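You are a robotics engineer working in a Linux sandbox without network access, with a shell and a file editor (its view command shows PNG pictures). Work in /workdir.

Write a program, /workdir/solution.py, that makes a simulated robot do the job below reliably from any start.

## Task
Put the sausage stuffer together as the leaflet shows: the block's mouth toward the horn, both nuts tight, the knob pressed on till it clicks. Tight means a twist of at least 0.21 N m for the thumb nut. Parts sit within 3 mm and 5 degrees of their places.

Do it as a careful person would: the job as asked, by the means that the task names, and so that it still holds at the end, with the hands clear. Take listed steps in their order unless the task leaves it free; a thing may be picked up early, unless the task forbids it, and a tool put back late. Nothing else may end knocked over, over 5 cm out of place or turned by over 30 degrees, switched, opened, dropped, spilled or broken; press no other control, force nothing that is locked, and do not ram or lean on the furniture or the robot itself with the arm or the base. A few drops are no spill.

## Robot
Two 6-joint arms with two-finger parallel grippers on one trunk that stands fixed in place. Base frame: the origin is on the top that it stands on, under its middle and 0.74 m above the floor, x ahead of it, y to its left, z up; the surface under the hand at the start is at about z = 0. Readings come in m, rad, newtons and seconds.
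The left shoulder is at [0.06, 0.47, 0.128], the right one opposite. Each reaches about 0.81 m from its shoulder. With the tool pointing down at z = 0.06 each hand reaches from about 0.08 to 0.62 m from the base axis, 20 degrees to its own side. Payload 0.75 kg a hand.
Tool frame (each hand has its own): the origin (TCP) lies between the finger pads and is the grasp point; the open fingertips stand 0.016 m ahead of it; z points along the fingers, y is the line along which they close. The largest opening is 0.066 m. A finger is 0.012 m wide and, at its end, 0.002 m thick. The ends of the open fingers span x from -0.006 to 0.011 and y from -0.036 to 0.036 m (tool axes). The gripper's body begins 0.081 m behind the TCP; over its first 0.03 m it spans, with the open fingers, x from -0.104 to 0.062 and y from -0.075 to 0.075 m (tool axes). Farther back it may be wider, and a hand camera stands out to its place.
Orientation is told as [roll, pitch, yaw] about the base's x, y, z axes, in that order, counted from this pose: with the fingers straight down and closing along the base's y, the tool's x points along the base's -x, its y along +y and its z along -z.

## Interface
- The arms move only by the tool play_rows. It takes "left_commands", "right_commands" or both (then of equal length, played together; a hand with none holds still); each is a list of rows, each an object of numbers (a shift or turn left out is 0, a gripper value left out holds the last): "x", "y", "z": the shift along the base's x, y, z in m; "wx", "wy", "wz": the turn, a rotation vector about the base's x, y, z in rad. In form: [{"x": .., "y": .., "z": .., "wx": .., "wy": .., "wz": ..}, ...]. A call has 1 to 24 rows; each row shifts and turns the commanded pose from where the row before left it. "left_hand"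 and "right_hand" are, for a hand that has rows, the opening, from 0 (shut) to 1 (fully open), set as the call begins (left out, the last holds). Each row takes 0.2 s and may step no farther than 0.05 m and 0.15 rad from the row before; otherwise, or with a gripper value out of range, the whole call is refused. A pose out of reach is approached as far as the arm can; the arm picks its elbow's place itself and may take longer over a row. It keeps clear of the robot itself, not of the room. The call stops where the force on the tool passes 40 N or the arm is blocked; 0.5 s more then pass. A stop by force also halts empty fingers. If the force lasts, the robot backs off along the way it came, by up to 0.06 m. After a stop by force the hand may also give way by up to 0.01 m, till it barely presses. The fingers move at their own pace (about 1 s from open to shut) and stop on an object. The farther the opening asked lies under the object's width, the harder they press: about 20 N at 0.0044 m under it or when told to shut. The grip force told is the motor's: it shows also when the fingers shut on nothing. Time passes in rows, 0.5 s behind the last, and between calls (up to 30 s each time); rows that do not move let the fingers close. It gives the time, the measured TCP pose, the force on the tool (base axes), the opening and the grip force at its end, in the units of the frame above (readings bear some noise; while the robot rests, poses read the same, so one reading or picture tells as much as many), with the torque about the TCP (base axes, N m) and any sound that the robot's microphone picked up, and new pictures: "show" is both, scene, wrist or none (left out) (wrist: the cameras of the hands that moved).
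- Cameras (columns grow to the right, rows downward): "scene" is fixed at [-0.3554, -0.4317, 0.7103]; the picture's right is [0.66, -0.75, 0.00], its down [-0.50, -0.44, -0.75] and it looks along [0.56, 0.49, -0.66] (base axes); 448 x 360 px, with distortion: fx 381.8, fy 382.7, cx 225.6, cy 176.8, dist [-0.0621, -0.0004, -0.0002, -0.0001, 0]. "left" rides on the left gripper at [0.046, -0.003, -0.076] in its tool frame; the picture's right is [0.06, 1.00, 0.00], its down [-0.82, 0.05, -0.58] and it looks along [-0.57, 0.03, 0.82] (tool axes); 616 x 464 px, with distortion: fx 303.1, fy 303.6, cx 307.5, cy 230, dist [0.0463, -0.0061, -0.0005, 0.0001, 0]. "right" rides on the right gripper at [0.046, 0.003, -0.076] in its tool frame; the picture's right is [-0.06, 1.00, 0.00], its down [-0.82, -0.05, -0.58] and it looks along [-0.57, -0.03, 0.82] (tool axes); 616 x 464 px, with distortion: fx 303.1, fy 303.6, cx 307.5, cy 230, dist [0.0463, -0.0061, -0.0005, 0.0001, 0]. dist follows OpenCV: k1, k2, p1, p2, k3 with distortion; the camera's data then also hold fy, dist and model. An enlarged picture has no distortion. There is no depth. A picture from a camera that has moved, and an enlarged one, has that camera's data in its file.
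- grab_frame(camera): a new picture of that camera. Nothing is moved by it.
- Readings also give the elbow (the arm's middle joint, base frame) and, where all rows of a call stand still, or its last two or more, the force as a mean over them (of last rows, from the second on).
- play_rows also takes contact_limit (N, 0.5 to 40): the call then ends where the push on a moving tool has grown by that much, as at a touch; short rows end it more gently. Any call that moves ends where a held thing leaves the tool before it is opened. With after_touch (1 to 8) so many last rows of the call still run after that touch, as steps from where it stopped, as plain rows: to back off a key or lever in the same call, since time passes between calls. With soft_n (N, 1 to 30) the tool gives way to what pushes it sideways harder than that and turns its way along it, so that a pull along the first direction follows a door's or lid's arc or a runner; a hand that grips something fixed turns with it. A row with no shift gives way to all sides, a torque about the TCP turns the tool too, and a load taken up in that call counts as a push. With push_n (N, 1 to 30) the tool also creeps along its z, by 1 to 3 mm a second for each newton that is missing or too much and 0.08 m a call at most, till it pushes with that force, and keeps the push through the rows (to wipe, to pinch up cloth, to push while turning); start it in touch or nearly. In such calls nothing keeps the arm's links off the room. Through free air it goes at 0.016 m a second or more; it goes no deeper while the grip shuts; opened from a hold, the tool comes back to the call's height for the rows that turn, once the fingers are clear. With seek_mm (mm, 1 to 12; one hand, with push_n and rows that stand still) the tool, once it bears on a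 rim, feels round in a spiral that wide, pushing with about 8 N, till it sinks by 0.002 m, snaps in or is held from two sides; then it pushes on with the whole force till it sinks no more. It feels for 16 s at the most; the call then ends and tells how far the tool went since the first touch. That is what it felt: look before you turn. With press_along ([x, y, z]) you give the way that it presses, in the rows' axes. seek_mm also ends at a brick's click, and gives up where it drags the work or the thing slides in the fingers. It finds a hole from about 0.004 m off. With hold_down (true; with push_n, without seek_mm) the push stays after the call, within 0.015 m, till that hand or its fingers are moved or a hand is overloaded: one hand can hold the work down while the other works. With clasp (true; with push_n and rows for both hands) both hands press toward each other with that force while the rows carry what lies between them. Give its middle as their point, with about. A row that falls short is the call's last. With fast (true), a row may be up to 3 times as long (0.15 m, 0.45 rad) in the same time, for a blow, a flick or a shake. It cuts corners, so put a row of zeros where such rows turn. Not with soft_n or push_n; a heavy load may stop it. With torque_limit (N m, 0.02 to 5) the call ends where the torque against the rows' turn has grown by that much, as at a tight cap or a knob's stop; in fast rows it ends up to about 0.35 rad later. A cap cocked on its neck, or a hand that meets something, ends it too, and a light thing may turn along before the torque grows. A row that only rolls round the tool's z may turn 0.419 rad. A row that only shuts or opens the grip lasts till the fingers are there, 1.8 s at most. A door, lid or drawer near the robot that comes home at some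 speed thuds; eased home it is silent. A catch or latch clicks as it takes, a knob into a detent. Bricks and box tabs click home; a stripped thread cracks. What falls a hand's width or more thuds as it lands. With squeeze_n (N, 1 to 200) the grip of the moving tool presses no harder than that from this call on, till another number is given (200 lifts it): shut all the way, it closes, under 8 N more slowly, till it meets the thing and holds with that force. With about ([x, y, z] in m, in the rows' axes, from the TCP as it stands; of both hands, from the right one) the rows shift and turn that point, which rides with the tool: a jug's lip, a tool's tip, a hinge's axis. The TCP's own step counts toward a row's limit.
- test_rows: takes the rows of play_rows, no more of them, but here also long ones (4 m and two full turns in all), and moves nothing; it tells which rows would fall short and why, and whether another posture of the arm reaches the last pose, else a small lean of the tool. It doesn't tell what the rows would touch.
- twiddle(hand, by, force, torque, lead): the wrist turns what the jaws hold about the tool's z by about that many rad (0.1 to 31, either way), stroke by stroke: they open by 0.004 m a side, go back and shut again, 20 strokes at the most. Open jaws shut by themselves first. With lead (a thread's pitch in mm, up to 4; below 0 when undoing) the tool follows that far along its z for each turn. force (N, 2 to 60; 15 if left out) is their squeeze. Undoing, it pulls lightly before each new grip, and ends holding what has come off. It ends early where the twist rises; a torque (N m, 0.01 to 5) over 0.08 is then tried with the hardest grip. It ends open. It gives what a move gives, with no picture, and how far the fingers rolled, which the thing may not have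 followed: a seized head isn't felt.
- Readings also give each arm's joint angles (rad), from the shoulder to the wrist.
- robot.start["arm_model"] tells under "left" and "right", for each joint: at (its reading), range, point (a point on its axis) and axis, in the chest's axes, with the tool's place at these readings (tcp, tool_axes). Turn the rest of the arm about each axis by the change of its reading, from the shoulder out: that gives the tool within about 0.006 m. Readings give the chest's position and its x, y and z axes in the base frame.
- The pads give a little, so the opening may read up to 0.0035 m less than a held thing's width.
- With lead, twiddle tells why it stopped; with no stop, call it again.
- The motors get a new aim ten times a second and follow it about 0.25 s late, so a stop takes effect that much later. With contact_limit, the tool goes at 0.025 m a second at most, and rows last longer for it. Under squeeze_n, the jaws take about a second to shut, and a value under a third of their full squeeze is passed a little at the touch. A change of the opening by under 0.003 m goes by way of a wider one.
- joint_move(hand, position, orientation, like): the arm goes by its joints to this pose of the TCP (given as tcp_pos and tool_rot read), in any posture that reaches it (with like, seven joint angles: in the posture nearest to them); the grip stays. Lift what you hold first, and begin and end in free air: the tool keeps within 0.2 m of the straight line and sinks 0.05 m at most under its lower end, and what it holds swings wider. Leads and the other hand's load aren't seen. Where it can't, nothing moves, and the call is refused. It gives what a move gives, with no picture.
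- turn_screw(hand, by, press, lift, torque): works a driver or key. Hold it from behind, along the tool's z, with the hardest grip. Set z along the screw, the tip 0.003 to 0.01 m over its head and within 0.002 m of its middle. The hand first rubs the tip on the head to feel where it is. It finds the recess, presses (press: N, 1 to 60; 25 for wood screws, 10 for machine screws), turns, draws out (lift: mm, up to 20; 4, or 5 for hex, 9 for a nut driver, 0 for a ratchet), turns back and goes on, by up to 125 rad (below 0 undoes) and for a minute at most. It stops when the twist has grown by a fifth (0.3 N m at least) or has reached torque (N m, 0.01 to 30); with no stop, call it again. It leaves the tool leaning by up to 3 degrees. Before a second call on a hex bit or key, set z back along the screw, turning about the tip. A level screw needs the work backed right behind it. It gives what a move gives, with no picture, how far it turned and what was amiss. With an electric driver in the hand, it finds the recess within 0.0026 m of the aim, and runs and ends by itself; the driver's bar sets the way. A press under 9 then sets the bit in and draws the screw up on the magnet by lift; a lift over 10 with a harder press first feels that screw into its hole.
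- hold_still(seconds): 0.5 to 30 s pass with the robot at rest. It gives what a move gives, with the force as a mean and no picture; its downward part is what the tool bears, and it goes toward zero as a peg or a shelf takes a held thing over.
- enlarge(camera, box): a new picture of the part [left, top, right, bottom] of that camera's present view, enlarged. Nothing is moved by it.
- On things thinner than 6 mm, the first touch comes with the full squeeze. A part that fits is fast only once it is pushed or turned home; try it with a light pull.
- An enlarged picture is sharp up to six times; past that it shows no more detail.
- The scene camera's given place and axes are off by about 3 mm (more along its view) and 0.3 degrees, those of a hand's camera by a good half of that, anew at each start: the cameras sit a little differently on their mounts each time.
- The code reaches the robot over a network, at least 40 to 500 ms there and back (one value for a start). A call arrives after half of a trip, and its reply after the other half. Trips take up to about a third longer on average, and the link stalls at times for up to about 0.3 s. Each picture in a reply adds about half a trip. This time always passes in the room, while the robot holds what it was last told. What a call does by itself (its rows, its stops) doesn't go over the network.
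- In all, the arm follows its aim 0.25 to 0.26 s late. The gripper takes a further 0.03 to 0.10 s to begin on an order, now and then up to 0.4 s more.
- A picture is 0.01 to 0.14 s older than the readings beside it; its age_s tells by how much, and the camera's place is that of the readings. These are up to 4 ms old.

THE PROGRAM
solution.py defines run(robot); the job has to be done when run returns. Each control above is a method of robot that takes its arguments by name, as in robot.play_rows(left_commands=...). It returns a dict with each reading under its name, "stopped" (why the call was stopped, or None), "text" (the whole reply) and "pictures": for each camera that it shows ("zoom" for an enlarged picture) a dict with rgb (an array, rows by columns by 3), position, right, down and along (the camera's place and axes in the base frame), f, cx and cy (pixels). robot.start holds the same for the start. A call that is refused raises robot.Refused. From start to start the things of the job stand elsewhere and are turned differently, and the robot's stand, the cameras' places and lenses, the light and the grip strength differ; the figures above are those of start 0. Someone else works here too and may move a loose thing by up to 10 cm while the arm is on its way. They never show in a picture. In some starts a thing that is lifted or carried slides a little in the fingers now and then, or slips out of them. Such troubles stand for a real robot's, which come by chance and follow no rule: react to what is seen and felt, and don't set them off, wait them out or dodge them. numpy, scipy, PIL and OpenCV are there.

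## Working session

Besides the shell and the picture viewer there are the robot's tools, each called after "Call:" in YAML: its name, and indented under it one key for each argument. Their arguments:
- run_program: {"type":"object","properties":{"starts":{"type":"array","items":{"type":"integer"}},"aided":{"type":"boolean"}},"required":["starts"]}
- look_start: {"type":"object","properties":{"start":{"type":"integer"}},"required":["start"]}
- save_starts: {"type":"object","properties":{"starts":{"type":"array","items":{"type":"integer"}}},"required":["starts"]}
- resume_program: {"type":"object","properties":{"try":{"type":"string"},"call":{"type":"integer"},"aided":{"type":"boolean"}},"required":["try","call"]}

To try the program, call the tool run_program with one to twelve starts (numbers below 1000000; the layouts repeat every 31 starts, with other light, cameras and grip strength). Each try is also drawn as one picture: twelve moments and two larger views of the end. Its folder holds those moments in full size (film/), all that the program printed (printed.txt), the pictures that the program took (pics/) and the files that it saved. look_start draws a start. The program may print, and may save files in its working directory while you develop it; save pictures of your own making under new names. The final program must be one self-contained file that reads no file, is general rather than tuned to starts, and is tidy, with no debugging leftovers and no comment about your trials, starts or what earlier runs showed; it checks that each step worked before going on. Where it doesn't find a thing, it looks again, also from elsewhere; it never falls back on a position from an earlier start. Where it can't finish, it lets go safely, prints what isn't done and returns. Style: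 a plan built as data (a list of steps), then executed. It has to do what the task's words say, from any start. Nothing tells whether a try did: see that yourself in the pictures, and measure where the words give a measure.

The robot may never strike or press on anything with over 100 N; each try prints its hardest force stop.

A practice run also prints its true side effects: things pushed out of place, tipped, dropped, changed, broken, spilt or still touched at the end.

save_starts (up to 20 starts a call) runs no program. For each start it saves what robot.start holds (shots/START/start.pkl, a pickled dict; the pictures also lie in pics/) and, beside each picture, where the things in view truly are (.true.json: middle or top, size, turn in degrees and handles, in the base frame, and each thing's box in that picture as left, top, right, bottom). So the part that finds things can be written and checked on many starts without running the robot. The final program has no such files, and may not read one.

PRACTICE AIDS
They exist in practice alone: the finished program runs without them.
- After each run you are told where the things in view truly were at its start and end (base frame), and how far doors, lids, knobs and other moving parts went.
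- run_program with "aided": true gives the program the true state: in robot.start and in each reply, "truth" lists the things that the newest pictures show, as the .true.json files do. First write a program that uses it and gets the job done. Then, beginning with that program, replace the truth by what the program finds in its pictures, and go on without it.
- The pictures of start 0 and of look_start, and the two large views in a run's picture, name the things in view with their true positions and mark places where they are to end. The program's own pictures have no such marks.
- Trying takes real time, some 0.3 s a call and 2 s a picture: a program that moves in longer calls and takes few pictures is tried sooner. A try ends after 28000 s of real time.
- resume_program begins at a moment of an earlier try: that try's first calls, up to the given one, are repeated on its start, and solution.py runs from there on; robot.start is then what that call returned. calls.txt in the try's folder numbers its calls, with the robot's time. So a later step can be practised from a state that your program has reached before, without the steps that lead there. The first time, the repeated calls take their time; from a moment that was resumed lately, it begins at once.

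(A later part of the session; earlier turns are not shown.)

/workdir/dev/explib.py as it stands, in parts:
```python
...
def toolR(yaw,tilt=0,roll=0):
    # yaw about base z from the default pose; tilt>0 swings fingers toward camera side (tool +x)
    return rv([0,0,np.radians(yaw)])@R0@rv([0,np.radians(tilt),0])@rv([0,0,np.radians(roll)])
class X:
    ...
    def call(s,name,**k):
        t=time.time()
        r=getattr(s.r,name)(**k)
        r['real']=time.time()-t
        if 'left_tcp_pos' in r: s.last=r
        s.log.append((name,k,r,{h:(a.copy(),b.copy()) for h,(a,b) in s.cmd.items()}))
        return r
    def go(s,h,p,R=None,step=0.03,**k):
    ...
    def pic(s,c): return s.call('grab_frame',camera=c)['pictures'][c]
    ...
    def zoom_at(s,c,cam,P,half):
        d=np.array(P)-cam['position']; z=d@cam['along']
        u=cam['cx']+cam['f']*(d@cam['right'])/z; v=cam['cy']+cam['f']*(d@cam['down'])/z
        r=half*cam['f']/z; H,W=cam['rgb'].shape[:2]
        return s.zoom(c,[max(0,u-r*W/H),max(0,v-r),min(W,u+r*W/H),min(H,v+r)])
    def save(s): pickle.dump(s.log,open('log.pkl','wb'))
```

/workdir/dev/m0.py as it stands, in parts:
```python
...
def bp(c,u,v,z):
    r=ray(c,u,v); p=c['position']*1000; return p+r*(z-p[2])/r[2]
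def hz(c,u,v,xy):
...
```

View /workdir/pics/m.png

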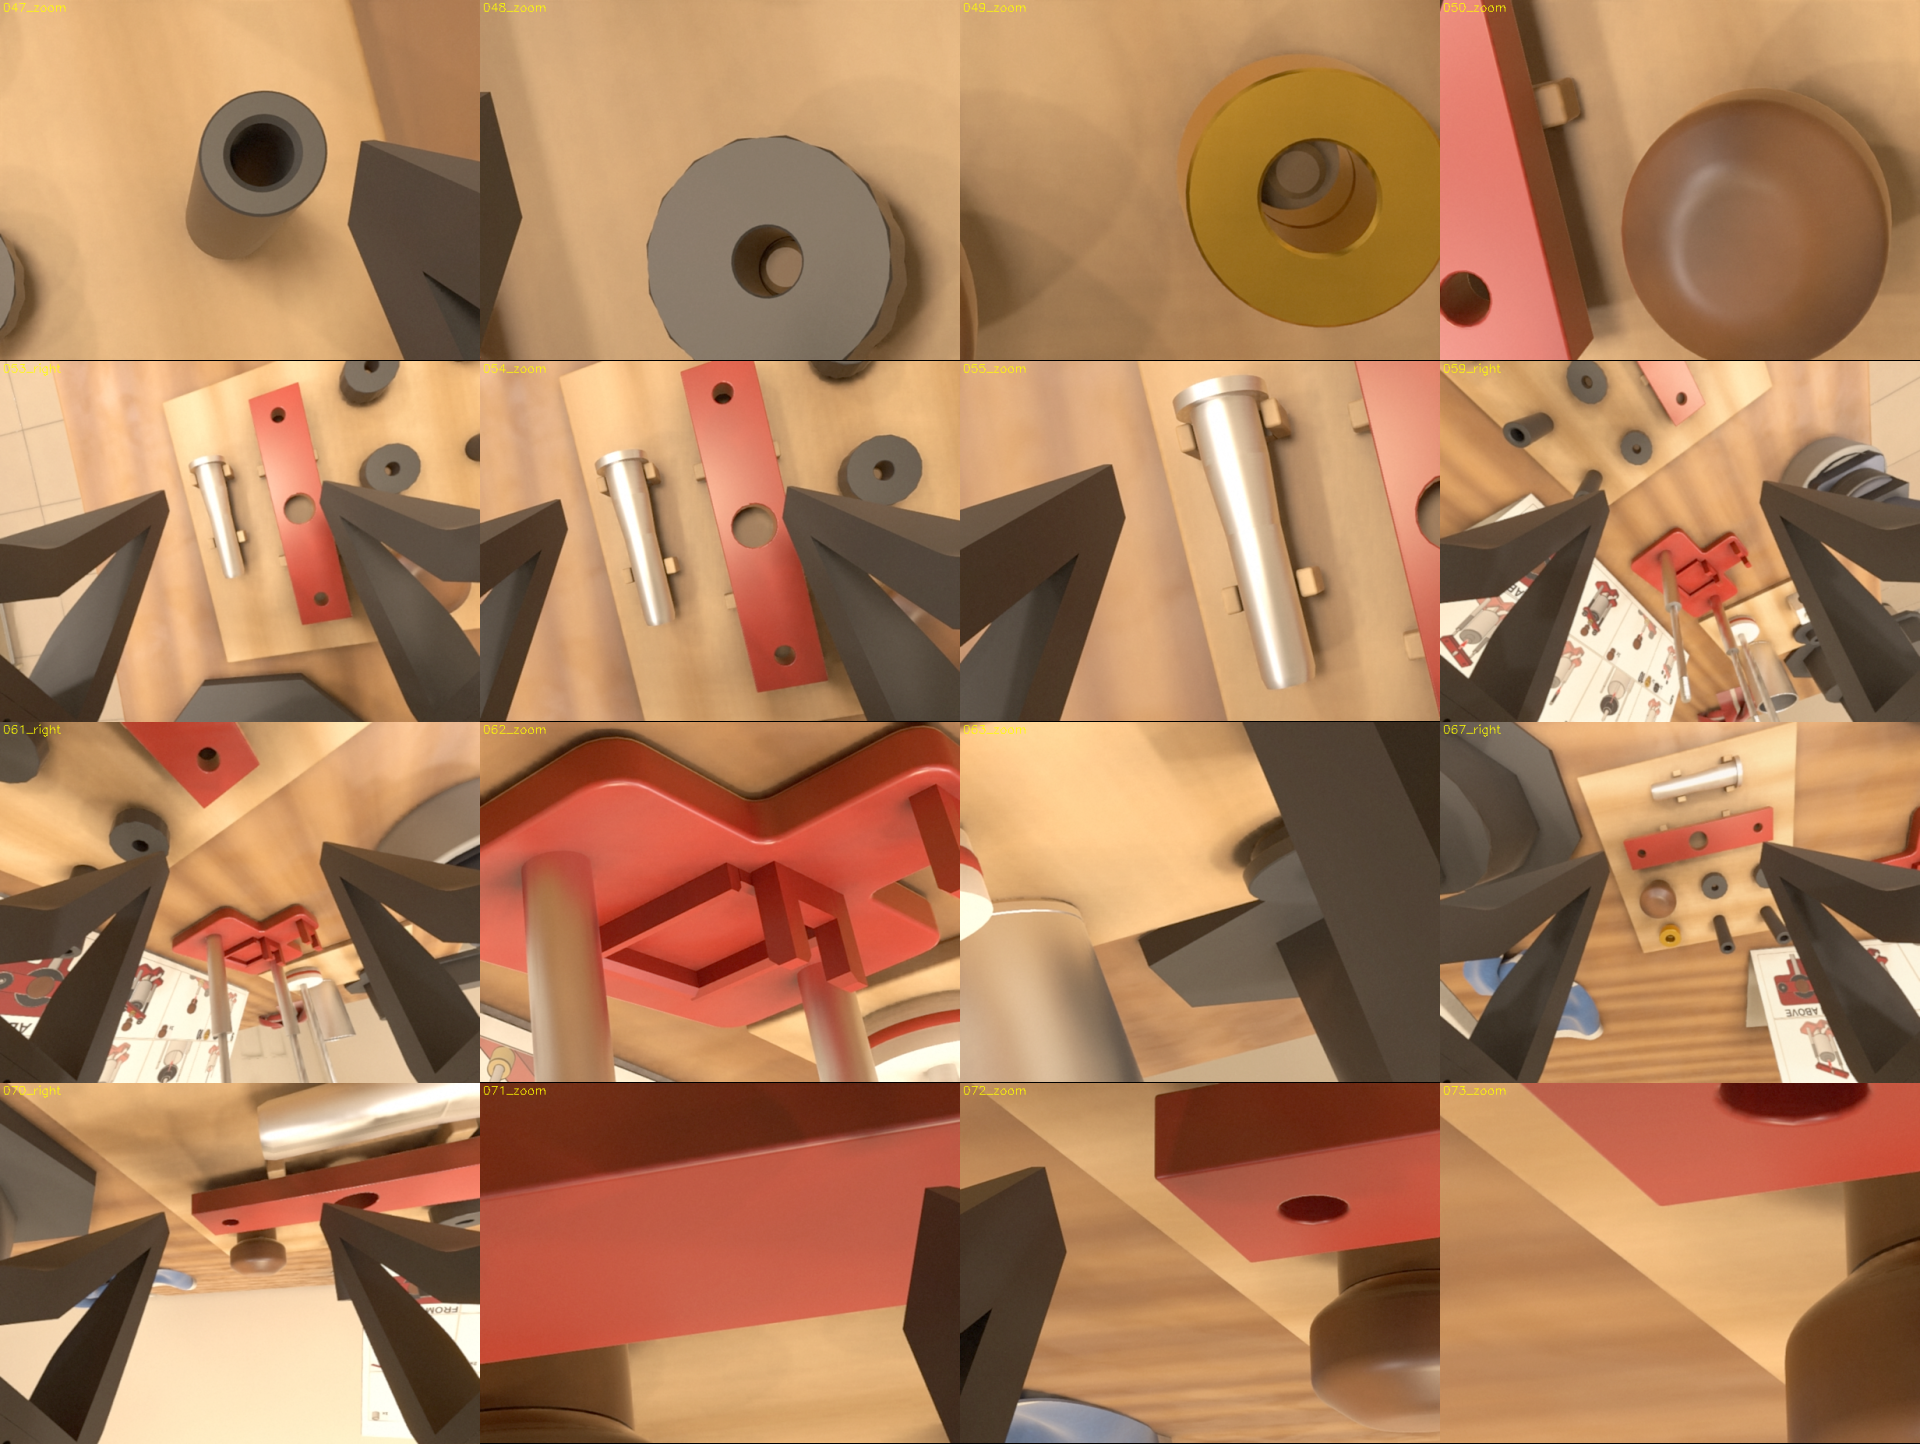

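```bash
mkdir -p /workdir/src; cd /workdir; cat > src/a_geometry.py <<'E'
import cv2
import numpy as np
from scipy.ndimage import gaussian_filter1d
from scipy.spatial import ConvexHull
from scipy.spatial.transform import Rotation

# ---------------------------------------------------------------------------------------------
# Poses (4 x 4 matrices; lengths are in mm throughout, angles in rad)
# ---------------------------------------------------------------------------------------------

DEG = np.pi / 180
X, Y, Z = np.eye(3)


def unit(v):
    return v / (np.linalg.norm(v, axis=-1, keepdims=True) + 1e-12)


def dot(a, b):
    return np.einsum('...i,...i->...', a, b)


def wrap(angle, period=2 * np.pi):
    return (angle + period / 2) % period - period / 2


def pose(position=(0, 0, 0), turn=(0, 0, 0)):
    T = np.eye(4)
    T[:3, :3] = cv2.Rodrigues(np.array(turn, float))[0]
    T[:3, 3] = position
    return T


def turned(axis, angle):
    return pose(turn=np.multiply(axis, angle))


def lifted(T, height):
    return pose(height * Z) @ T


def inverse(T):
    out = np.eye(4)
    out[:3, :3] = T[:3, :3].T
    out[:3, 3] = -T[:3, 3] @ T[:3, :3]
    return out


def apply(T, points):
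    return np.asarray(points, float) @ T[:3, :3].T + T[:3, 3]


def difference(A, B):
    """Shift and turn, in base axes, that take pose B to pose A."""
    return np.r_[A[:3, 3] - B[:3, 3], Rotation.from_matrix(A[:3, :3] @ B[:3, :3].T).as_rotvec()]


def moved(T, step):
    """Pose T after a shift and a turn about its own origin, both in base axes."""
    out = pose(turn=step[3:]) @ T
    out[:3, 3] = T[:3, 3] + step[:3]
    return out


def heading(T):
    return np.arctan2(T[1, 0], T[0, 0])


def lean(T):
    return np.arccos(np.clip(T[2, 2], -1, 1))


def twists(T):
    """Base-frame twists (columns) of small shifts along and turns about the axes of T."""
    R = T[:3, :3]
    return np.block([[R, np.cross(T[:3, 3], R.T).T], [np.zeros((3, 3)), R]])
E
cat > src/b_shape.py <<'E'
from a_geometry import *
# ---------------------------------------------------------------------------------------------
# Shapes: sampled edges for matching, convex bodies for hiding and clearance
# ---------------------------------------------------------------------------------------------

ANY, RED, DARK, WHITE, BRASS, BROWN, LIGHT = range(7)

# Mix of log r, g, b that is higher on a material than on what lies around it.
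TONES = np.array([[0, 0, 0], [1, -1, 0], [-.9, 0, .2], [-.5, 0, 1], [0, 1, -1], [0, -.8, 0],
                  [.7, 0, 0]])


class Cylinder:
    """Upright cylinder; with a bore it is a tube."""

    def __init__(self, at, radius, low, high, bore=0.):
        self.at, self.radius, self.low, self.high, self.bore = np.array(at), radius, low, high, bore

    def crossed(self, eye, rays, slack):
        """Which of the segments from eye to eye + ray pass deeper than slack through the body."""
        rise = np.where(np.abs(rays[:, 2]) < 1e-6, 1e-6, rays[:, 2])
        ends = (np.array([[self.low + slack], [self.high - slack]]) - eye[2]) / rise
        offset, flat = eye[:2] - self.at, rays[:, :2]
        length = dot(flat, flat) + 1e-9
        middle = -(flat @ offset) / length
        miss = offset @ offset - middle ** 2 * length
        outer = np.sqrt(np.maximum((self.radius - slack) ** 2 - miss, 0) / length)
        first = np.maximum(np.maximum(ends.min(0), middle - outer), 0)
        last = np.minimum(np.minimum(ends.max(0), middle + outer), 1)
        if not self.bore:
            return first < last
        inner = np.sqrt(np.maximum((self.bore + slack) ** 2 - miss, 0) / length)
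        return (first < last) & ((first < middle - inner) | (last > middle + inner))

    def distance(self, points):
        r = np.linalg.norm(points[:, :2] - self.at, axis=1)
        side = np.maximum(r - self.radius, self.bore - r) if self.bore else r - self.radius
        end = np.maximum(self.low - points[:, 2], points[:, 2] - self.high)
        return np.where((side > 0) & (end > 0), np.hypot(side, end), np.maximum(side, end))


class Hull:
    """Convex hull of some corner points."""

    def __init__(self, corners):
        self.corners = np.array(corners, float)
        planes = np.unique(ConvexHull(self.corners).equations.round(5), axis=0)
        self.normals, self.offsets = planes[:, :3], planes[:, 3]

    def crossed(self, eye, rays, slack):
        slope = rays @ self.normals.T + 1e-9
        cut = -(self.normals @ eye + self.offsets + slack) / slope
        first = np.where(slope < 0, cut, 0).max(1)
        last = np.where(slope > 0, cut, 1).min(1)
        return np.maximum(first, 0) < np.minimum(last, 1)

    def distance(self, points):
        return (points @ self.normals.T + self.offsets).max(1)


def box(x, y, z):
    return Hull([(a, b, c) for a in x for b in y for c in z])


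class Shape:
    """A rigid body. Each edge sample has a point, a tangent, the normals of its two faces, a
    rounding radius, its length, a tone, and whether it also shows when both faces are seen."""
    SPACING = 1.37

    def __init__(self, symmetry=0.):
        self.samples = np.zeros((0, 16))
        self.bodies = []
        self.symmetry = symmetry

    def edge(self, points, tangent, first, second, length, tone, rounding=0., crease=False):
        rows = np.zeros((len(points), 16))
        for i, column in enumerate((points, tangent, first, second)):
            rows[:, 3 * i:3 * i + 3] = column
        rows[:, 12], rows[:, 13], rows[:, 14], rows[:, 15] = rounding, length, tone, crease
        self.samples = np.vstack([self.samples, rows])

    def fractions(self, length):
        count = int(length / self.SPACING) + 1
        return (np.arange(count) + .5) / count, length / count

    def line(self, start, end, first, second, tone, **how):
        start, span = np.array(start, float), np.subtract(end, start)
        along, length = self.fractions(np.linalg.norm(span))
        self.edge(start + along[:, None] * span, unit(span), first, second, length, tone, **how)

    def ring(self, at, radius, z, first, second, tone, arc=(0, 2 * np.pi), **how):
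        """A level circle or arc; the faces' normals are given as (outward, upward)."""
        outside = radius + how.get('rounding', 0)
        along, length = self.fractions(outside * abs(arc[1] - arc[0]))
        angle = arc[0] + along * (arc[1] - arc[0])
        out = np.c_[np.cos(angle), np.sin(angle), 0 * angle]
        normals = [unit(n[0] * out + n[1] * Z) for n in (first, second)]
        self.edge(np.r_[at, z] + radius * out, np.cross(Z, out), *normals, length, tone, **how)

    def flanks(self, at, start, end, tone):
        """The two outlines of an upright cylinder or slim cone between two (radius, z)."""
        along, length = self.fractions(end[1] - start[1])
        radius, z = (np.array(start) + along[:, None] * np.subtract(end, start)).T
        for way in (Z, -Z):
            self.edge(np.r_[at, 0] + z[:, None] * Z, way, 0, 0, length, tone, rounding=radius)

    def drum(self, radius, low, high, tone, at=(0, 0), bore=0., foot=True, crease=False):
        self.flanks(at, (radius, low), (radius, high), tone)
        self.ring(at, radius, high, (0, 1), (1, 0), tone, crease=crease)
        if foot:
            self.ring(at, radius, low, (0, -1), (1, 0), tone)
        self.bodies.append(Cylinder(at, radius, low, high, bore))

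    def pin(self, radius, low, high, bevel, at=(0, 0)):
        """A steel rod with a bevelled tip."""
        self.flanks(at, (radius, low), (radius, high - bevel), ANY)
        self.ring(at, radius, high - bevel, (1, 1), (1, 0), ANY)
        self.ring(at, radius - bevel, high, (0, 1), (1, 1), ANY)
        self.bodies.append(Cylinder(at, radius, low, high - bevel))

    def hole(self, radius, z, tone=LIGHT, at=(0, 0)):
        self.ring(at, radius, z, (0, 1), (-1, 0), tone, crease=True)

    def brick(self, x, y, z, tone, rounding=0., crease=False, foot=True):
        """An axis-parallel box between the given bounds."""
        bounds = np.array([x, y, z], float) + [rounding, -rounding]
        for i, j, k in ((0, 1, 2), (1, 0, 2), (2, 0, 1)):
            for a, b in ((0, 0), (0, 1), (1, 0), (1, 1)):
                if foot or k != 2 or b:
                    ends = np.zeros((2, 3))
                    ends[:, i], ends[:, j], ends[:, k] = bounds[i], bounds[j, a], bounds[k, b]
                    self.line(*ends, (2 * a - 1) * np.eye(3)[j], (2 * b - 1) * np.eye(3)[k], tone,
                              rounding=rounding, crease=crease)
        self.bodies.append(box(x, y, z))

    def include(self, other, T):
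        """Take over the edges of another shape, placed at T."""
        rows = other.samples.copy()
        rows[:, :12] = (rows[:, :12].reshape(-1, 3) @ T[:3, :3].T).reshape(-1, 12)
        rows[:, :3] += T[:3, 3]
        self.samples = np.vstack([self.samples, rows])

    def outline(self, eye, chosen=None):
        """Index, point, outward direction and tone of the samples that face an eye point."""
        rows = self.samples if chosen is None else self.samples[chosen]
        core, tangent, first, second = (rows[:, i:i + 3] for i in (0, 3, 6, 9))
        rounding = rows[:, 12]
        sight = eye - core
        sight -= dot(sight, tangent)[:, None] * tangent
        facing = (dot(first, sight) > rounding).astype(int) + (dot(second, sight) > rounding)
        ratio = (rounding / (np.linalg.norm(sight, axis=1) + 1e-9))[:, None]
        smooth = ~first.any(1)
        side = np.cross(tangent, unit(sight))
        side[dot(side, first + second) < 0] *= -1
        outward = side * np.sqrt(np.maximum(1 - ratio ** 2, 0)) + unit(sight) * ratio
        shown = (smooth & (ratio[:, 0] < .8)) | (facing == 1) | ((facing == 2) & (rows[:, 15] > 0))
        index = np.flatnonzero(shown | (chosen is not None))
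        tone = np.where((facing == 2) & (rows[:, 14] != LIGHT), ANY, rows[:, 14]).astype(int)
        inward = (facing == 2) & (dot(outward, second - dot(second, first)[:, None] * first) < 0)
        outward[inward] *= -1
        return index, (core + rounding[:, None] * outward)[index], outward[index], tone[index]

    def hides(self, eye, points, slack):
        hidden = np.zeros(len(points), bool)
        for body in self.bodies:
            hidden |= body.crossed(eye, points - eye, slack)
        return hidden

    def distance(self, points):
        return np.min([body.distance(points) for body in self.bodies], axis=0)
E
cat > dev/parts_fit.py <<'E'
import sys; sys.path.insert(0,'/workdir/src')
from b_shape import *
D=dict(px=84.,py=52.,ty=93.,tx=26.,pt=14.,pr=1.5,cr=12.,tr=12.,ir=5.,post=64.,r1=9.,r2=4.,sh=109.,top=199.,bev=1.3,
 po=27.5,ph=21.,c1a=-36.,c1b=-28.,c1x=17.5,c2a=-85.,c2b=-77.,c2x=16.,ch=41.,
 bl=23.,blh=34.,blr=1.5,sp=13.,sph=39.,spt=10.5,dot=9.,blt=42.,mz=17.,mr=9.,
 bR=38.,bH=100.,bi=36.,bh=14.,bf=4.,
 plR=34.,plH=16.,pla=5.,plb=11.,rod=5.,rodH=176.,rbev=1.3,
 lR=37.,lz0=6.,lz1=10.,lr0=33.,hub=15.,lH=26.,lh=6.,
 sR=8.5,sH=61.,shole=5.2,
 xL=80.,xW=17.,xH=12.,xh=5.,xc=10.,
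 uR=14.,uz=12.,uH=22.,ur=9.,uh=6.,
 nR=15.5,nz=4.,nH=18.,nr=9.,nh=4.4,
 kR=21.,kz0=22.,kz1=32.,kr=14.,kH=41.,kt=12.,kn=17.,kro=6.,
 hF=13.,hf=4.,hR=10.5,h1=20.,hr=8.5,h2=45.,hL=85.)
def make(D):
    globals().update(D); S={}
    b=S['base']=Shape(2*np.pi)
    corners=[(px-cr,py-cr,cr,0,1),(cr-px,py-cr,cr,1,2),(cr-px,cr-py,cr,2,3),(-tx-ir,-py-ir,-ir,1,0),(tr-tx,tr-ty,tr,2,3),(tx-tr,tr-ty,tr,3,4),(tx+ir,-py-ir,-ir,2,1),(px-cr,cr-py,cr,3,4)]
    for z,up in((pt-pr,1),(pr,-1)):
        for (x,y,r,a0,a1),(x2,y2,rr,_,_) in zip(corners,corners[1:]+corners[:1]):
            b.ring((x,y),abs(r-pr),z,(0,up),(np.sign(r),0),RED,arc=(a0*np.pi/2,a1*np.pi/2),rounding=pr)
            n=np.sign(r)*np.array([np.cos(a1*np.pi/2),np.sin(a1*np.pi/2),0])
            b.line([x,y,z]+(r-pr)*n,[x2,y2,z]+(rr-pr)*n,up*Z,n,RED,rounding=pr)
    b.bodies+=[box((-81,81),(-49,49),(0,13)),box((-23,23),(-90,0),(0,13))]
    for x in(-post,post):
        b.flanks((x,0),(r1,pt+15),(r1,sh),ANY); b.ring((x,0),r1,sh,(0,1),(1,0),ANY,crease=True); b.bodies.append(Cylinder((x,0),r1,pt,sh))
        b.pin(r2,sh,top,bev,(x,0))
    for k in range(3):
        R=turned(Z,k*np.pi/2)[:3,:3]
        b.line(R@[po,-po,ph],R@[po,po,ph],Z,R@X,ANY,crease=True)
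    for (a,c,w) in((c1a,c1b,c1x),(c2a,c2b,c2x)):
        for s in(1,-1):
            b.line([s*w,a,pt],[s*w,a,ch],-Y,s*X,ANY); b.line([s*w,c,pt],[s*w,c,ch],Y,s*X,ANY); b.line([s*w,a,ch],[s*w,c,ch],Z,s*X,ANY,crease=True)
            b.bodies.append(box((s*w,s*(w-6)),(a,c),(pt,ch)))
    b=S['block']=Shape(2*np.pi)
    b.brick((-bl,bl),(-bl,bl),(0,blh),WHITE,rounding=blr); b.bodies=[box((-22,22),(-22,22),(1,33)),Cylinder((0,0),12,33,41)]
    b.hole(dot,blt)
    m=Shape(); m.ring((0,0),mr,0,(0,1),(-.01,1),LIGHT,crease=True); b.include(m,pose((0,-bl,mz),X*np.pi/2))
    b=S['barrel']=Shape(); b.drum(bR,0,bH,ANY,bore=35.5,crease=True); b.hole(bi,bH,ANY); b.hole(bh,bf,ANY)
    b=S['plunger']=Shape(); b.ring((0,0),plR,plH,(0,1),(1,0),WHITE); b.ring((0,0),plR,0,(0,-1),(1,0),ANY); b.flanks((0,0),(plR,0),(plR,plH),ANY); b.bodies.append(Cylinder((0,0),plR,0,plH)); b.pin(rod,plH,rodH,rbev)
    b.ring((0,0),plR,pla,(1,0),(1,.01),ANY,crease=True); b.ring((0,0),plR,plb,(1,0),(1,-.01),ANY,crease=True)
    b=S['lid']=Shape(); b.drum(lR,lz0,lz1,DARK,bore=6); b.drum(hub,lz1,lH,ANY,foot=False,crease=True,bore=6); b.hole(lh,lH); b.ring((0,0),lr0,0,(0,-1),(1,0),DARK)
    b=S['sleeve']=Shape(); b.drum(sR,0,sH,DARK); b.hole(shole,sH)
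    b=S['bar']=Shape(np.pi); b.brick((-xL,xL),(-xW,xW),(0,xH),RED)
    b.hole(xc,xH,ANY); b.hole(xh,xH,ANY,at=(post,0)); b.hole(xh,xH,ANY,at=(-post,0))
    b=S['bush']=Shape(); b.drum(uR,uz,uH,ANY,crease=True); b.drum(ur,0,uz,ANY); b.hole(uh,uH,ANY)
    b=S['nut']=Shape(); b.drum(nR,nz,nH,DARK); b.hole(nh,nH)
    b=S['knob']=Shape(); b.flanks((0,0),(kr,0),(kr,kn),BROWN); b.ring((0,0),kr,0,(0,-1),(1,0),BROWN); b.flanks((0,0),(kR,kz0),(kR,kz1),BROWN)
    b.ring((0,0),kR,kz0,(.7,-1),(1,0),BROWN); b.ring((0,0),kR-kro,kz1,(.5,1),(1,0),BROWN,rounding=kro); b.ring((0,0),kt,kH,(0,1),(.5,1),BROWN)
    b.bodies+=[Cylinder((0,0),kr,0,39),Cylinder((0,0),kR-.3,kz0,kz1)]
    m=Shape(); m.drum(hF,0,hf,ANY,crease=True)
    for s,e in(((hR,hf),(hR,h1)),((hR,h1),(hr,h2)),((hr,h2),(hr,hL))): m.flanks((0,0),s,e,ANY)
    m.ring((0,0),hr,hL,(0,1),(1,0),ANY,crease=True)
    b=S['horn']=Shape(2*np.pi); b.include(m,turned(X,np.pi/2))
    a=np.arange(12)*np.pi/6
    for prof in(((hF,0),(hF,hf)),((hR,hf),(hR,h1),(hr,h2)),((hr,h2),(hr,hL))):
        b.bodies.append(Hull([(r*np.cos(t),-y,r*np.sin(t)) for r,y in prof for t in a]))
    return S
D['dt']=D.pop('dot')
E
sed -i 's/b.hole(dot,blt)/b.hole(dt,blt)/' dev/parts_fit.py
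cat > src/d_picture.py <<'E'
from b_shape import *
# ---------------------------------------------------------------------------------------------
# Pictures
# ---------------------------------------------------------------------------------------------


class Picture:
    """A camera picture with its lens model and the measurements made in it."""

    def __init__(self, camera, data):
        self.camera = camera
        self.rgb = data['rgb'].astype(np.float32)
        self.size = np.array(self.rgb.shape[1::-1])
        self.focal = np.array([data['f'], data.get('fy', data['f'])])
        self.centre = np.array([data['cx'], data['cy']])
        self.bend = np.array(data.get('dist', [0, 0]))[:2]
        axes = np.array([data['right'], data['down'], data['along']]).T
        self.told = pose(1000 * np.array(data['position']), Rotation.from_matrix(axes).as_rotvec())
        self.floor = .2 * float(np.percentile(self.rgb[::4, ::4], 75))
        self.fields = {}

    def project(self, points):
        """Pixels of points given in the camera's frame."""
        flat = points[..., :2] / np.maximum(points[..., 2:], 5)
        square = np.minimum(dot(flat, flat), 3)[..., None]
        return self.centre + self.focal * flat * (1 + square * (self.bend[0] + square * self.bend[1]))

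    def inside(self, pixels, margin=3):
        return np.all((pixels > margin) & (pixels < self.size - 1 - margin), axis=-1)

    def colours(self, pixels):
        return cv2.remap(self.rgb, pixels.astype(np.float32), None, cv2.INTER_LINEAR,
                         borderMode=cv2.BORDER_REPLICATE)

    def field(self, tone, blur):
        """Blurred edge directions as complex numbers; for ANY with doubled angle."""
        if (tone, blur) not in self.fields:
            log = np.log(cv2.GaussianBlur(self.rgb, (0, 0), 1.) + self.floor)
            slope = (cv2.Sobel(log, -1, 1, 0) + 1j * cv2.Sobel(log, -1, 0, 1)) / 8
            if tone == ANY:
                field = (slope ** 2).sum(2) / ((np.abs(slope) ** 2).sum(2) + .04 ** 2)
            else:
                slope = -slope @ TONES[tone]
                field = slope * np.abs(slope) / (np.abs(slope) ** 2 + .025 ** 2)
            parts = cv2.GaussianBlur(np.dstack([field.real, field.imag]).astype(np.float32), (0, 0), blur)
            self.fields[tone, blur] = (parts * np.float32(np.hypot(1, blur / 2))).view(np.complex64)[..., 0]
        return self.fields[tone, blur]

    def agreement(self, pixels, normals, tones, blur):
        """How well the picture's edges agree with outline samples (last axis), about -1 to 1."""
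        col, row = np.moveaxis(np.clip(pixels + .5, 0, self.size - 1).astype(int), -1, 0)
        way = normals[..., 0] - 1j * normals[..., 1]
        score = np.zeros(col.shape, np.float32)
        for tone in np.unique(tones):
            own = tones == tone
            seen = self.field(tone, blur)[row[..., own], col[..., own]]
            score[..., own] = (seen * way[..., own] ** (2 if tone == ANY else 1)).real
        return np.minimum(score, 1) * self.inside(pixels)

    def edges(self, pixels, normals, tones, reach, count=4):
        """Offsets and strengths of the best edges within reach along each sample's normal."""
        half = int(np.ceil(reach.max())) + 3
        steps = np.arange(-half, half + 1)
        line = pixels[:, None] + steps[:, None] * normals[:, None]
        across = (normals[:, ::-1] * [1, -1])[:, None]
        profile = np.mean([self.colours(line + s * across) for s in (-1.5, -.5, .5, 1.5)], axis=0)
        slope = -gaussian_filter1d(profile, .9, axis=1, order=1)
        level = gaussian_filter1d(profile, 1.5, axis=1) + self.floor
        mix = TONES[tones][:, None] / level

        def response(shift):
            """Edge response next to each place, judged by the colours at that place."""
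            near = np.roll(slope, -shift, axis=1)
            plain = np.linalg.norm(near / level, axis=2) * .6
            return np.where(tones[:, None] == ANY, plain, np.maximum(dot(near, mix), .15 * plain))

        before, here, after = response(-1), response(0), response(1)
        peak = (here > before) & (here >= after) & (np.abs(steps) <= reach[:, None] + .5)
        strength = np.where(peak, here ** 2 / (here ** 2 + .035 ** 2), 0)
        offset = steps + np.clip(.5 * (after - before) / (2 * here - before - after + 1e-9), -1, 1)
        rank = strength * np.exp(-.5 * (steps / reach[:, None]) ** 2)
        best = np.argsort(-rank, axis=1)[:, :count]
        return np.take_along_axis(offset, best, 1), np.take_along_axis(strength, best, 1)
E
cat > dev/fing.py <<'E'
import sys; sys.path.insert(0,'/workdir/src')
from d_picture import *
import pickle
ims=[]
for s in (6,13):
    d=pickle.load(open(f'/workdir/shots/{s}/start.pkl','rb'))
    im=d['pictures']['right']['rgb'][130:,:,::-1]
    im=cv2.resize((255*(im/255.)**.45).astype(np.uint8),None,fx=2,fy=2,interpolation=cv2.INTER_CUBIC)
    ims.append(im)
    for h in('left','right'):
        p=Picture(h,d['pictures'][h]); T=np.eye(4); T[:3,:3]=Rotation.from_euler('xyz',d[h+'_tool_rot']).as_matrix()@np.diag([-1.,1,-1]); T[:3,3]=np.array(d[h+'_tcp_pos'])*1000
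        print(np.round(inverse(T)@p.told,4)[:3].tolist())
cv2.imwrite('/workdir/pics/m.png',ims[0])
E
python3 dev/fing.py
```

```text
[[0.0598, -0.8161, -0.5748, 46.121], [0.9982, 0.0476, 0.0363, -2.0892], [-0.0023, -0.576, 0.8175, -75.8371]]
[[-0.0606, -0.8172, -0.5732, 46.3022], [0.9982, -0.051, -0.0329, 2.9548], [-0.0023, -0.5741, 0.8188, -76.0691]]
[[0.0591, -0.8168, -0.5739, 46.4245], [0.9983, 0.0477, 0.0349, -2.0723], [-0.0011, -0.575, 0.8182, -76.1134]]
[[-0.0588, -0.816, -0.5751, 46.769], [0.9983, -0.0484, -0.0333, 2.7853], [-0.0006, -0.5761, 0.8174, -75.3138]]
```

View /workdir/pics/m.png

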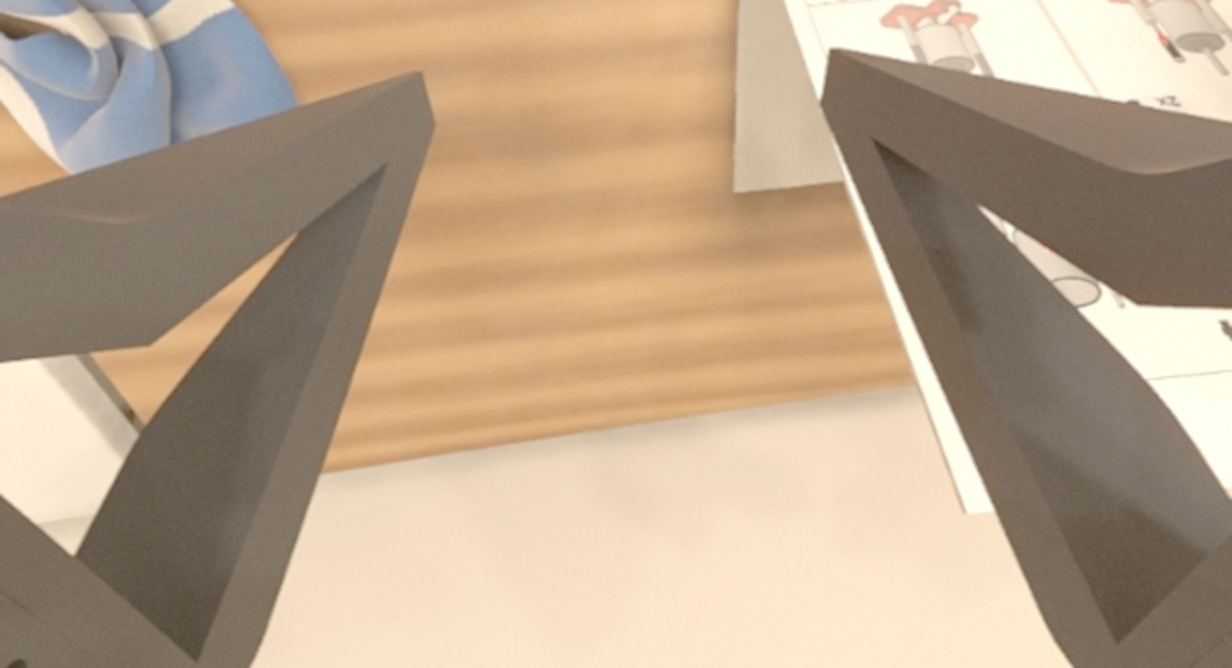

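```bash
cd /workdir; cat > dev/fing2.py <<'E'
import sys; sys.path.insert(0,'/workdir/src')
from d_picture import *
import pickle
d=pickle.load(open(f'/workdir/shots/6/start.pkl','rb')); h='right'
p=Picture(h,d['pictures'][h]); T=np.eye(4); T[:3,:3]=Rotation.from_euler('xyz',d[h+'_tool_rot']).as_matrix()@np.diag([-1.,1,-1]); T[:3,3]=np.array(d[h+'_tcp_pos'])*1000
C=inverse(T)@p.told
K=np.array([[303.1,0,307.5],[0,303.6,230],[0,0,1]])
def bp(u,v,y):
    n=cv2.undistortPoints(np.array([[[u/2-.25,v/2+130-.25]]]),K,np.array([0.0463,-0.0061,0,0]))[0,0]
    r=C[:3,:3]@np.r_[n,1]; return np.round(C[:3,3]+r*(y-C[1,3])/r[1],1)
for y in (33,34):
  for n,a,b in[('tip far',(421,72),(832,49)),('tip near',(435,123),(822,102)),('near edge',(264,638),(1046,622)),('far edge',(150,218),(1115,168)),('hole tip',(388,162),(873,138)),('hole b',(197,660),(1117,643)),('hole f',(152,343),(1140,303))]:
    print(n,bp(*a,-y),bp(*b,y))
for y in (38,42,46,50): print('outer',bp(0,188,-y),bp(1231,121,y))
for k in ('left','right'):
    L=[]
    for s in range(20):
        d=pickle.load(open(f'/workdir/shots/{s}/start.pkl','rb')); h=k
        p=Picture(h,d['pictures'][h]); T=np.eye(4); T[:3,:3]=Rotation.from_euler('xyz',d[h+'_tool_rot']).as_matrix()@np.diag([-1.,1,-1]); T[:3,3]=np.array(d[h+'_tcp_pos'])*1000
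        C=inverse(T)@p.told; L.append(np.r_[C[:3,3],Rotation.from_matrix(C[:3,:3]).as_rotvec(),p.focal,p.centre,p.bend])
    print(k,np.round(np.mean(L,0),4),np.round(np.std(L,0),4))
E
python3 dev/fing2.py
cat > dev/e3.py <<'E'
def run(robot):
    x=X(robot); sc=robot.start['pictures']['scene']
    try:
        x.go('left',[0.25,0.25,0.33],toolR(0))
        x.go('right',[0.2,-0.2,0.3],toolR(0))
        x.go('left',[0.2,0.2,0.3],toolR(90,31))
        x.go('left',[0.2,0.15,0.37],toolR(90,115))
        for yaw,g in ((-90,1),(-90,0),(0,0),(90,1)):
            x.go('right',[0.2,-0.17,0.26],toolR(yaw),right_hand=g)
            x.call('hold_still',seconds=1)
            c=x.pic('left')
            x.zoom_at('left',c,[0.2,-0.17,0.345],0.115)
            if g==0: x.zoom_at('left',c,[0.2,-0.17,0.29],0.06)
        x.go('right',[0.25,-0.3,0.15],toolR(0))
        for g in (0.75,0.5,0.25,0):
            x.go('right',[0.25,-0.3,0.15],right_hand=g); r=x.call('hold_still',seconds=1); print(r['right_grip_width'],r['right_grip_force']); x.pic('right')
        x.go('left',[0.2,0.2,0.3],toolR(90,31))
        x.go('left',[0.2,0.3,0.3],toolR(0))
        x.go('right',[0.2,-0.2,0.24],toolR(60))
        x.go('right',[0.18,-0.05,0.24],toolR(60))
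        P=np.array([0.18,-0.05,0.24])
        for ax in range(3):
            for d in [1]*6+[-1]*12+[1]*6:
                P[ax]+=d*0.001
                r=x.go('right',P)
                print(np.round(P*1000,1),np.round(np.array(r['right_tcp_pos'])*1000,1),r['right_tool_rot'],r['right_contact_force'],r['right_torque'])
    finally: x.save()
E
cat dev/explib.py dev/e3.py > solution.py
```

```text
tip far [  5.9 -33.   23.3] [10.9 33.  10.5]
tip near [ -4.1 -33.   23.5] [ 2.  33.  11.3]
near edge [-17.1 -33.  -52.1] [-10.3  33.  -55. ]
far edge [ 21.  -33.  -39.1] [ 23.7  33.  -43. ]
hole tip [  1.7 -33.    0.5] [ 6.9 33.  -9. ]
hole b [ -9.  -33.  -56.3] [ -3.3  33.  -58.8]
hole f [ 13.7 -33.  -44.6] [ 17.7  33.  -48.8]
tip far [  4.8 -34.   26. ] [ 9.7 34.  13.4]
tip near [ -5.5 -34.   26.3] [ 0.5 34.  14.2]
near edge [-18.9 -34.  -51.4] [-12.2  34.  -54.3]
far edge [ 20.3 -34.  -38.1] [ 23.   34.  -41.9]
hole tip [  0.4 -34.    2.6] [ 5.6 34.  -6.8]
hole b [-10.6 -34.  -55.8] [ -4.9  34.  -58.2]
hole f [ 12.8 -34.  -43.8] [ 16.8  34.  -47.9]
outer [ 26.1 -38.  -42.2] [ 26.7  38.  -43.2]
outer [ 24.1 -42.  -38.9] [ 24.5  42.  -39.5]
outer [ 22.1 -46.  -35.6] [ 22.3  46.  -35.7]
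outer [ 20.1 -50.  -32.3] [ 20.1  50.  -32. ]
left [ 4.62649e+01 -2.66130e+00 -7.59925e+01 -4.89800e-01 -4.61600e-01
  1.45980e+00  3.03100e+02  3.03600e+02  3.07500e+02  2.30000e+02
  4.63000e-02 -6.10000e-03] [0.5448 0.6243 0.1529 0.0015 0.001  0.0011 0.     0.     0.     0.
 0.     0.    ]
right [ 4.64603e+01  2.85030e+00 -7.57568e+01 -4.68700e-01 -4.98100e-01
  1.57480e+00  3.03100e+02  3.03600e+02  3.07500e+02  2.30000e+02
  4.63000e-02 -6.10000e-03] [0.2895 0.2641 0.1914 0.0013 0.0013 0.0011 0.     0.     0.     0.
 0.     0.    ]
```

Call:
run_program:
  starts: [0]
  aided: true

```text
start 0: the program ran to its end; ended at 110 s after 111 calls; force stops 0; side effects: none; picture: runs/005_start0/film.png
truly, at the start (base frame, m): stuffer base middle [0.195, 0.035, 0.1], turned -104.0 degrees; outlet block middle [0.075, 0.215, 0.031], turned 0.0 degrees; stuffing horn middle [0.071, -0.249, 0.027], turned 7.0 degrees; stuffer barrel middle [0.202, 0.325, 0.06], turned -90.0 degrees; plunger middle [0.202, 0.215, 0.098], turned -90.0 degrees; barrel lid middle [0.08, 0.325, 0.023], turned -90.0 degrees; spacer sleeve middle [0.238, -0.158, 0.04], turned -83.0 degrees; spacer sleeve middle [0.246, -0.223, 0.04], turned -83.0 degrees; cross bar middle [0.127, -0.248, 0.024], turned -83.0 degrees; guide bush middle [0.255, -0.292, 0.021], turned -83.0 degrees; thumb nut middle [0.178, -0.166, 0.019], turned 97.0 degrees; thumb nut middle [0.187, -0.23, 0.019], turned 97.0 degrees; palm knob middle [0.192, -0.3, 0.031], turned 97.0 degrees; sausage stuffer leaflet middle [0.414, 0.072, 0.133], turned -91.0 degrees; fittings board middle [0.163, -0.243, 0.014], turned -83.0 degrees; barrel board middle [0.14, 0.27, 0.005], turned -90.0 degrees
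truly, at the end (base frame, m): stuffer base middle [0.195, 0.035, 0.1], turned -104.0 degrees; outlet block middle [0.075, 0.215, 0.031], turned 0.0 degrees; stuffing horn middle [0.071, -0.249, 0.027], turned 7.0 degrees; stuffer barrel middle [0.202, 0.325, 0.06], turned -90.0 degrees; plunger middle [0.202, 0.215, 0.098], turned -90.0 degrees; barrel lid middle [0.08, 0.325, 0.023], turned -90.0 degrees; spacer sleeve middle [0.238, -0.158, 0.04], turned -83.0 degrees; spacer sleeve middle [0.246, -0.223, 0.04], turned -83.0 degrees; cross bar middle [0.127, -0.248, 0.024], turned -83.0 degrees; guide bush middle [0.255, -0.292, 0.021], turned -83.0 degrees; thumb nut middle [0.178, -0.166, 0.019], turned 97.0 degrees; thumb nut middle [0.187, -0.23, 0.019], turned 97.0 degrees; palm knob middle [0.192, -0.3, 0.031], turned 97.0 degrees; fittings board middle [0.163, -0.243, 0.014], turned -83.0 degrees; sausage stuffer leaflet middle [0.414, 0.072, 0.133], turned -91.0 degrees; barrel board middle [0.14, 0.27, 0.005], turned -90.0 degrees
[180.6 -51.8 232.5] [0.005, 0.016, 1.046] [-2.0, -5.9, -6.0] [0.13, -0.14, -0.01]
[180. -50. 240.] [181.  -51.1 233.5] [0.005, 0.014, 1.044] [-1.4, -6.7, -6.3] [0.27, -0.17, 0.03]
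[180. -50. 241.] [181.  -50.7 236.7] [0.007, 0.009, 1.044] [-1.9, -9.0, -6.4] [0.27, -0.1, -0.03]
[180. -50. 242.] [180.7 -51.2 237.7] [0.007, 0.01, 1.044] [-2.6, -8.9, -7.1] [0.3, -0.15, 0.01]
[180. -50. 243.] [180.6 -51.2 237.9] [0.007, 0.01, 1.044] [-2.5, -8.7, -5.8] [0.29, -0.14, 0.01]
[180. -50. 244.] [180.6 -51.4 238.9] [0.005, 0.011, 1.044] [-2.2, -9.4, -6.0] [0.23, -0.18, -0.04]
[180. -50. 245.] [180.4 -51.6 240.1] [0.005, 0.012, 1.044] [-2.9, -8.4, -5.7] [0.31, -0.18, -0.05]
[180. -50. 246.] [180.5 -51.2 241.3] [0.007, 0.009, 1.044] [-2.8, -9.8, -8.1] [0.27, -0.17, -0.01]
[180. -50. 245.] [180.7 -50.8 242.2] [0.007, 0.007, 1.044] [-2.9, -11.6, -6.6] [0.25, -0.14, 0.01]
[180. -50. 244.] [180.7 -50.8 242.3] [0.007, 0.007, 1.044] [-2.9, -10.1, -6.7] [0.23, -0.15, -0.03]
[180. -50. 243.] [180.7 -50.7 242.4] [0.007, 0.007, 1.044] [-1.9, -3.7, 0.4] [-0.32, 0.02, 0.03]
[180. -50. 242.] [180.7 -50.2 241.9] [0.009, 0.003, 1.044] [2.8, 5.7, 5.0] [-0.3, 0.01, -0.02]
[180. -50. 241.] [180.7 -50.1 241.5] [0.009, 0.003, 1.044] [1.5, 5.1, 4.9] [-0.31, 0.03, 0.0]
[180. -50. 240.] [180.8 -49.8 240. ] [0.009, 0.003, 1.044] [1.8, 5.5, 5.3] [-0.31, 0.01, -0.03]
[180. -50. 239.] [181.  -49.4 238.4] [0.009, 0.003, 1.044] [1.5, 6.2, 4.4] [-0.32, 0.02, -0.01]
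[180. -50. 238.] [181.  -49.5 237.4] [0.009, 0.003, 1.046] [1.1, 5.3, 5.0] [-0.3, 0.0, -0.04]
[180. -50. 237.] [180.8 -49.5 236. ] [0.009, 0.005, 1.046] [1.5, 7.0, 4.8] [-0.32, 0.01, -0.01]
[180. -50. 236.] [181.  -49.1 235.5] [0.009, 0.003, 1.046] [2.4, 5.8, 5.1] [-0.31, 0.02, -0.05]
[180. -50. 235.] [181.  -49.7 233.8] [0.007, 0.007, 1.046] [2.3, 6.5, 5.3] [-0.31, 0.06, -0.02]
[180. -50. 234.] [181.  -49.5 233.7] [0.009, 0.005, 1.045] [2.1, 5.6, 4.9] [-0.32, 0.02, 0.0]
[180. -50. 235.] [181.  -49.5 233.5] [0.009, 0.005, 1.045] [0.5, 0.1, 0.4] [0.01, -0.06, -0.02]
[180. -50. 236.] [181.  -49.5 233.5] [0.009, 0.005, 1.045] [-1.1, -3.3, -2.5] [0.25, -0.13, 0.0]
[180. -50. 237.] [180.9 -50.  233.6] [0.007, 0.007, 1.046] [-0.9, -3.2, -3.2] [0.28, -0.12, 0.0]
[180. -50. 238.] [180.9 -50.5 233.6] [0.007, 0.01, 1.046] [-2.4, -8.7, -5.9] [0.33, -0.1, 0.0]
[180. -50. 239.] [180.9 -50.4 233.8] [0.007, 0.01, 1.046] [-1.6, -6.6, -4.8] [0.28, -0.15, 0.0]
[180. -50. 240.] [180.8 -50.5 234.8] [0.007, 0.01, 1.046] [-2.6, -8.8, -6.4] [0.28, -0.13, -0.04]
```

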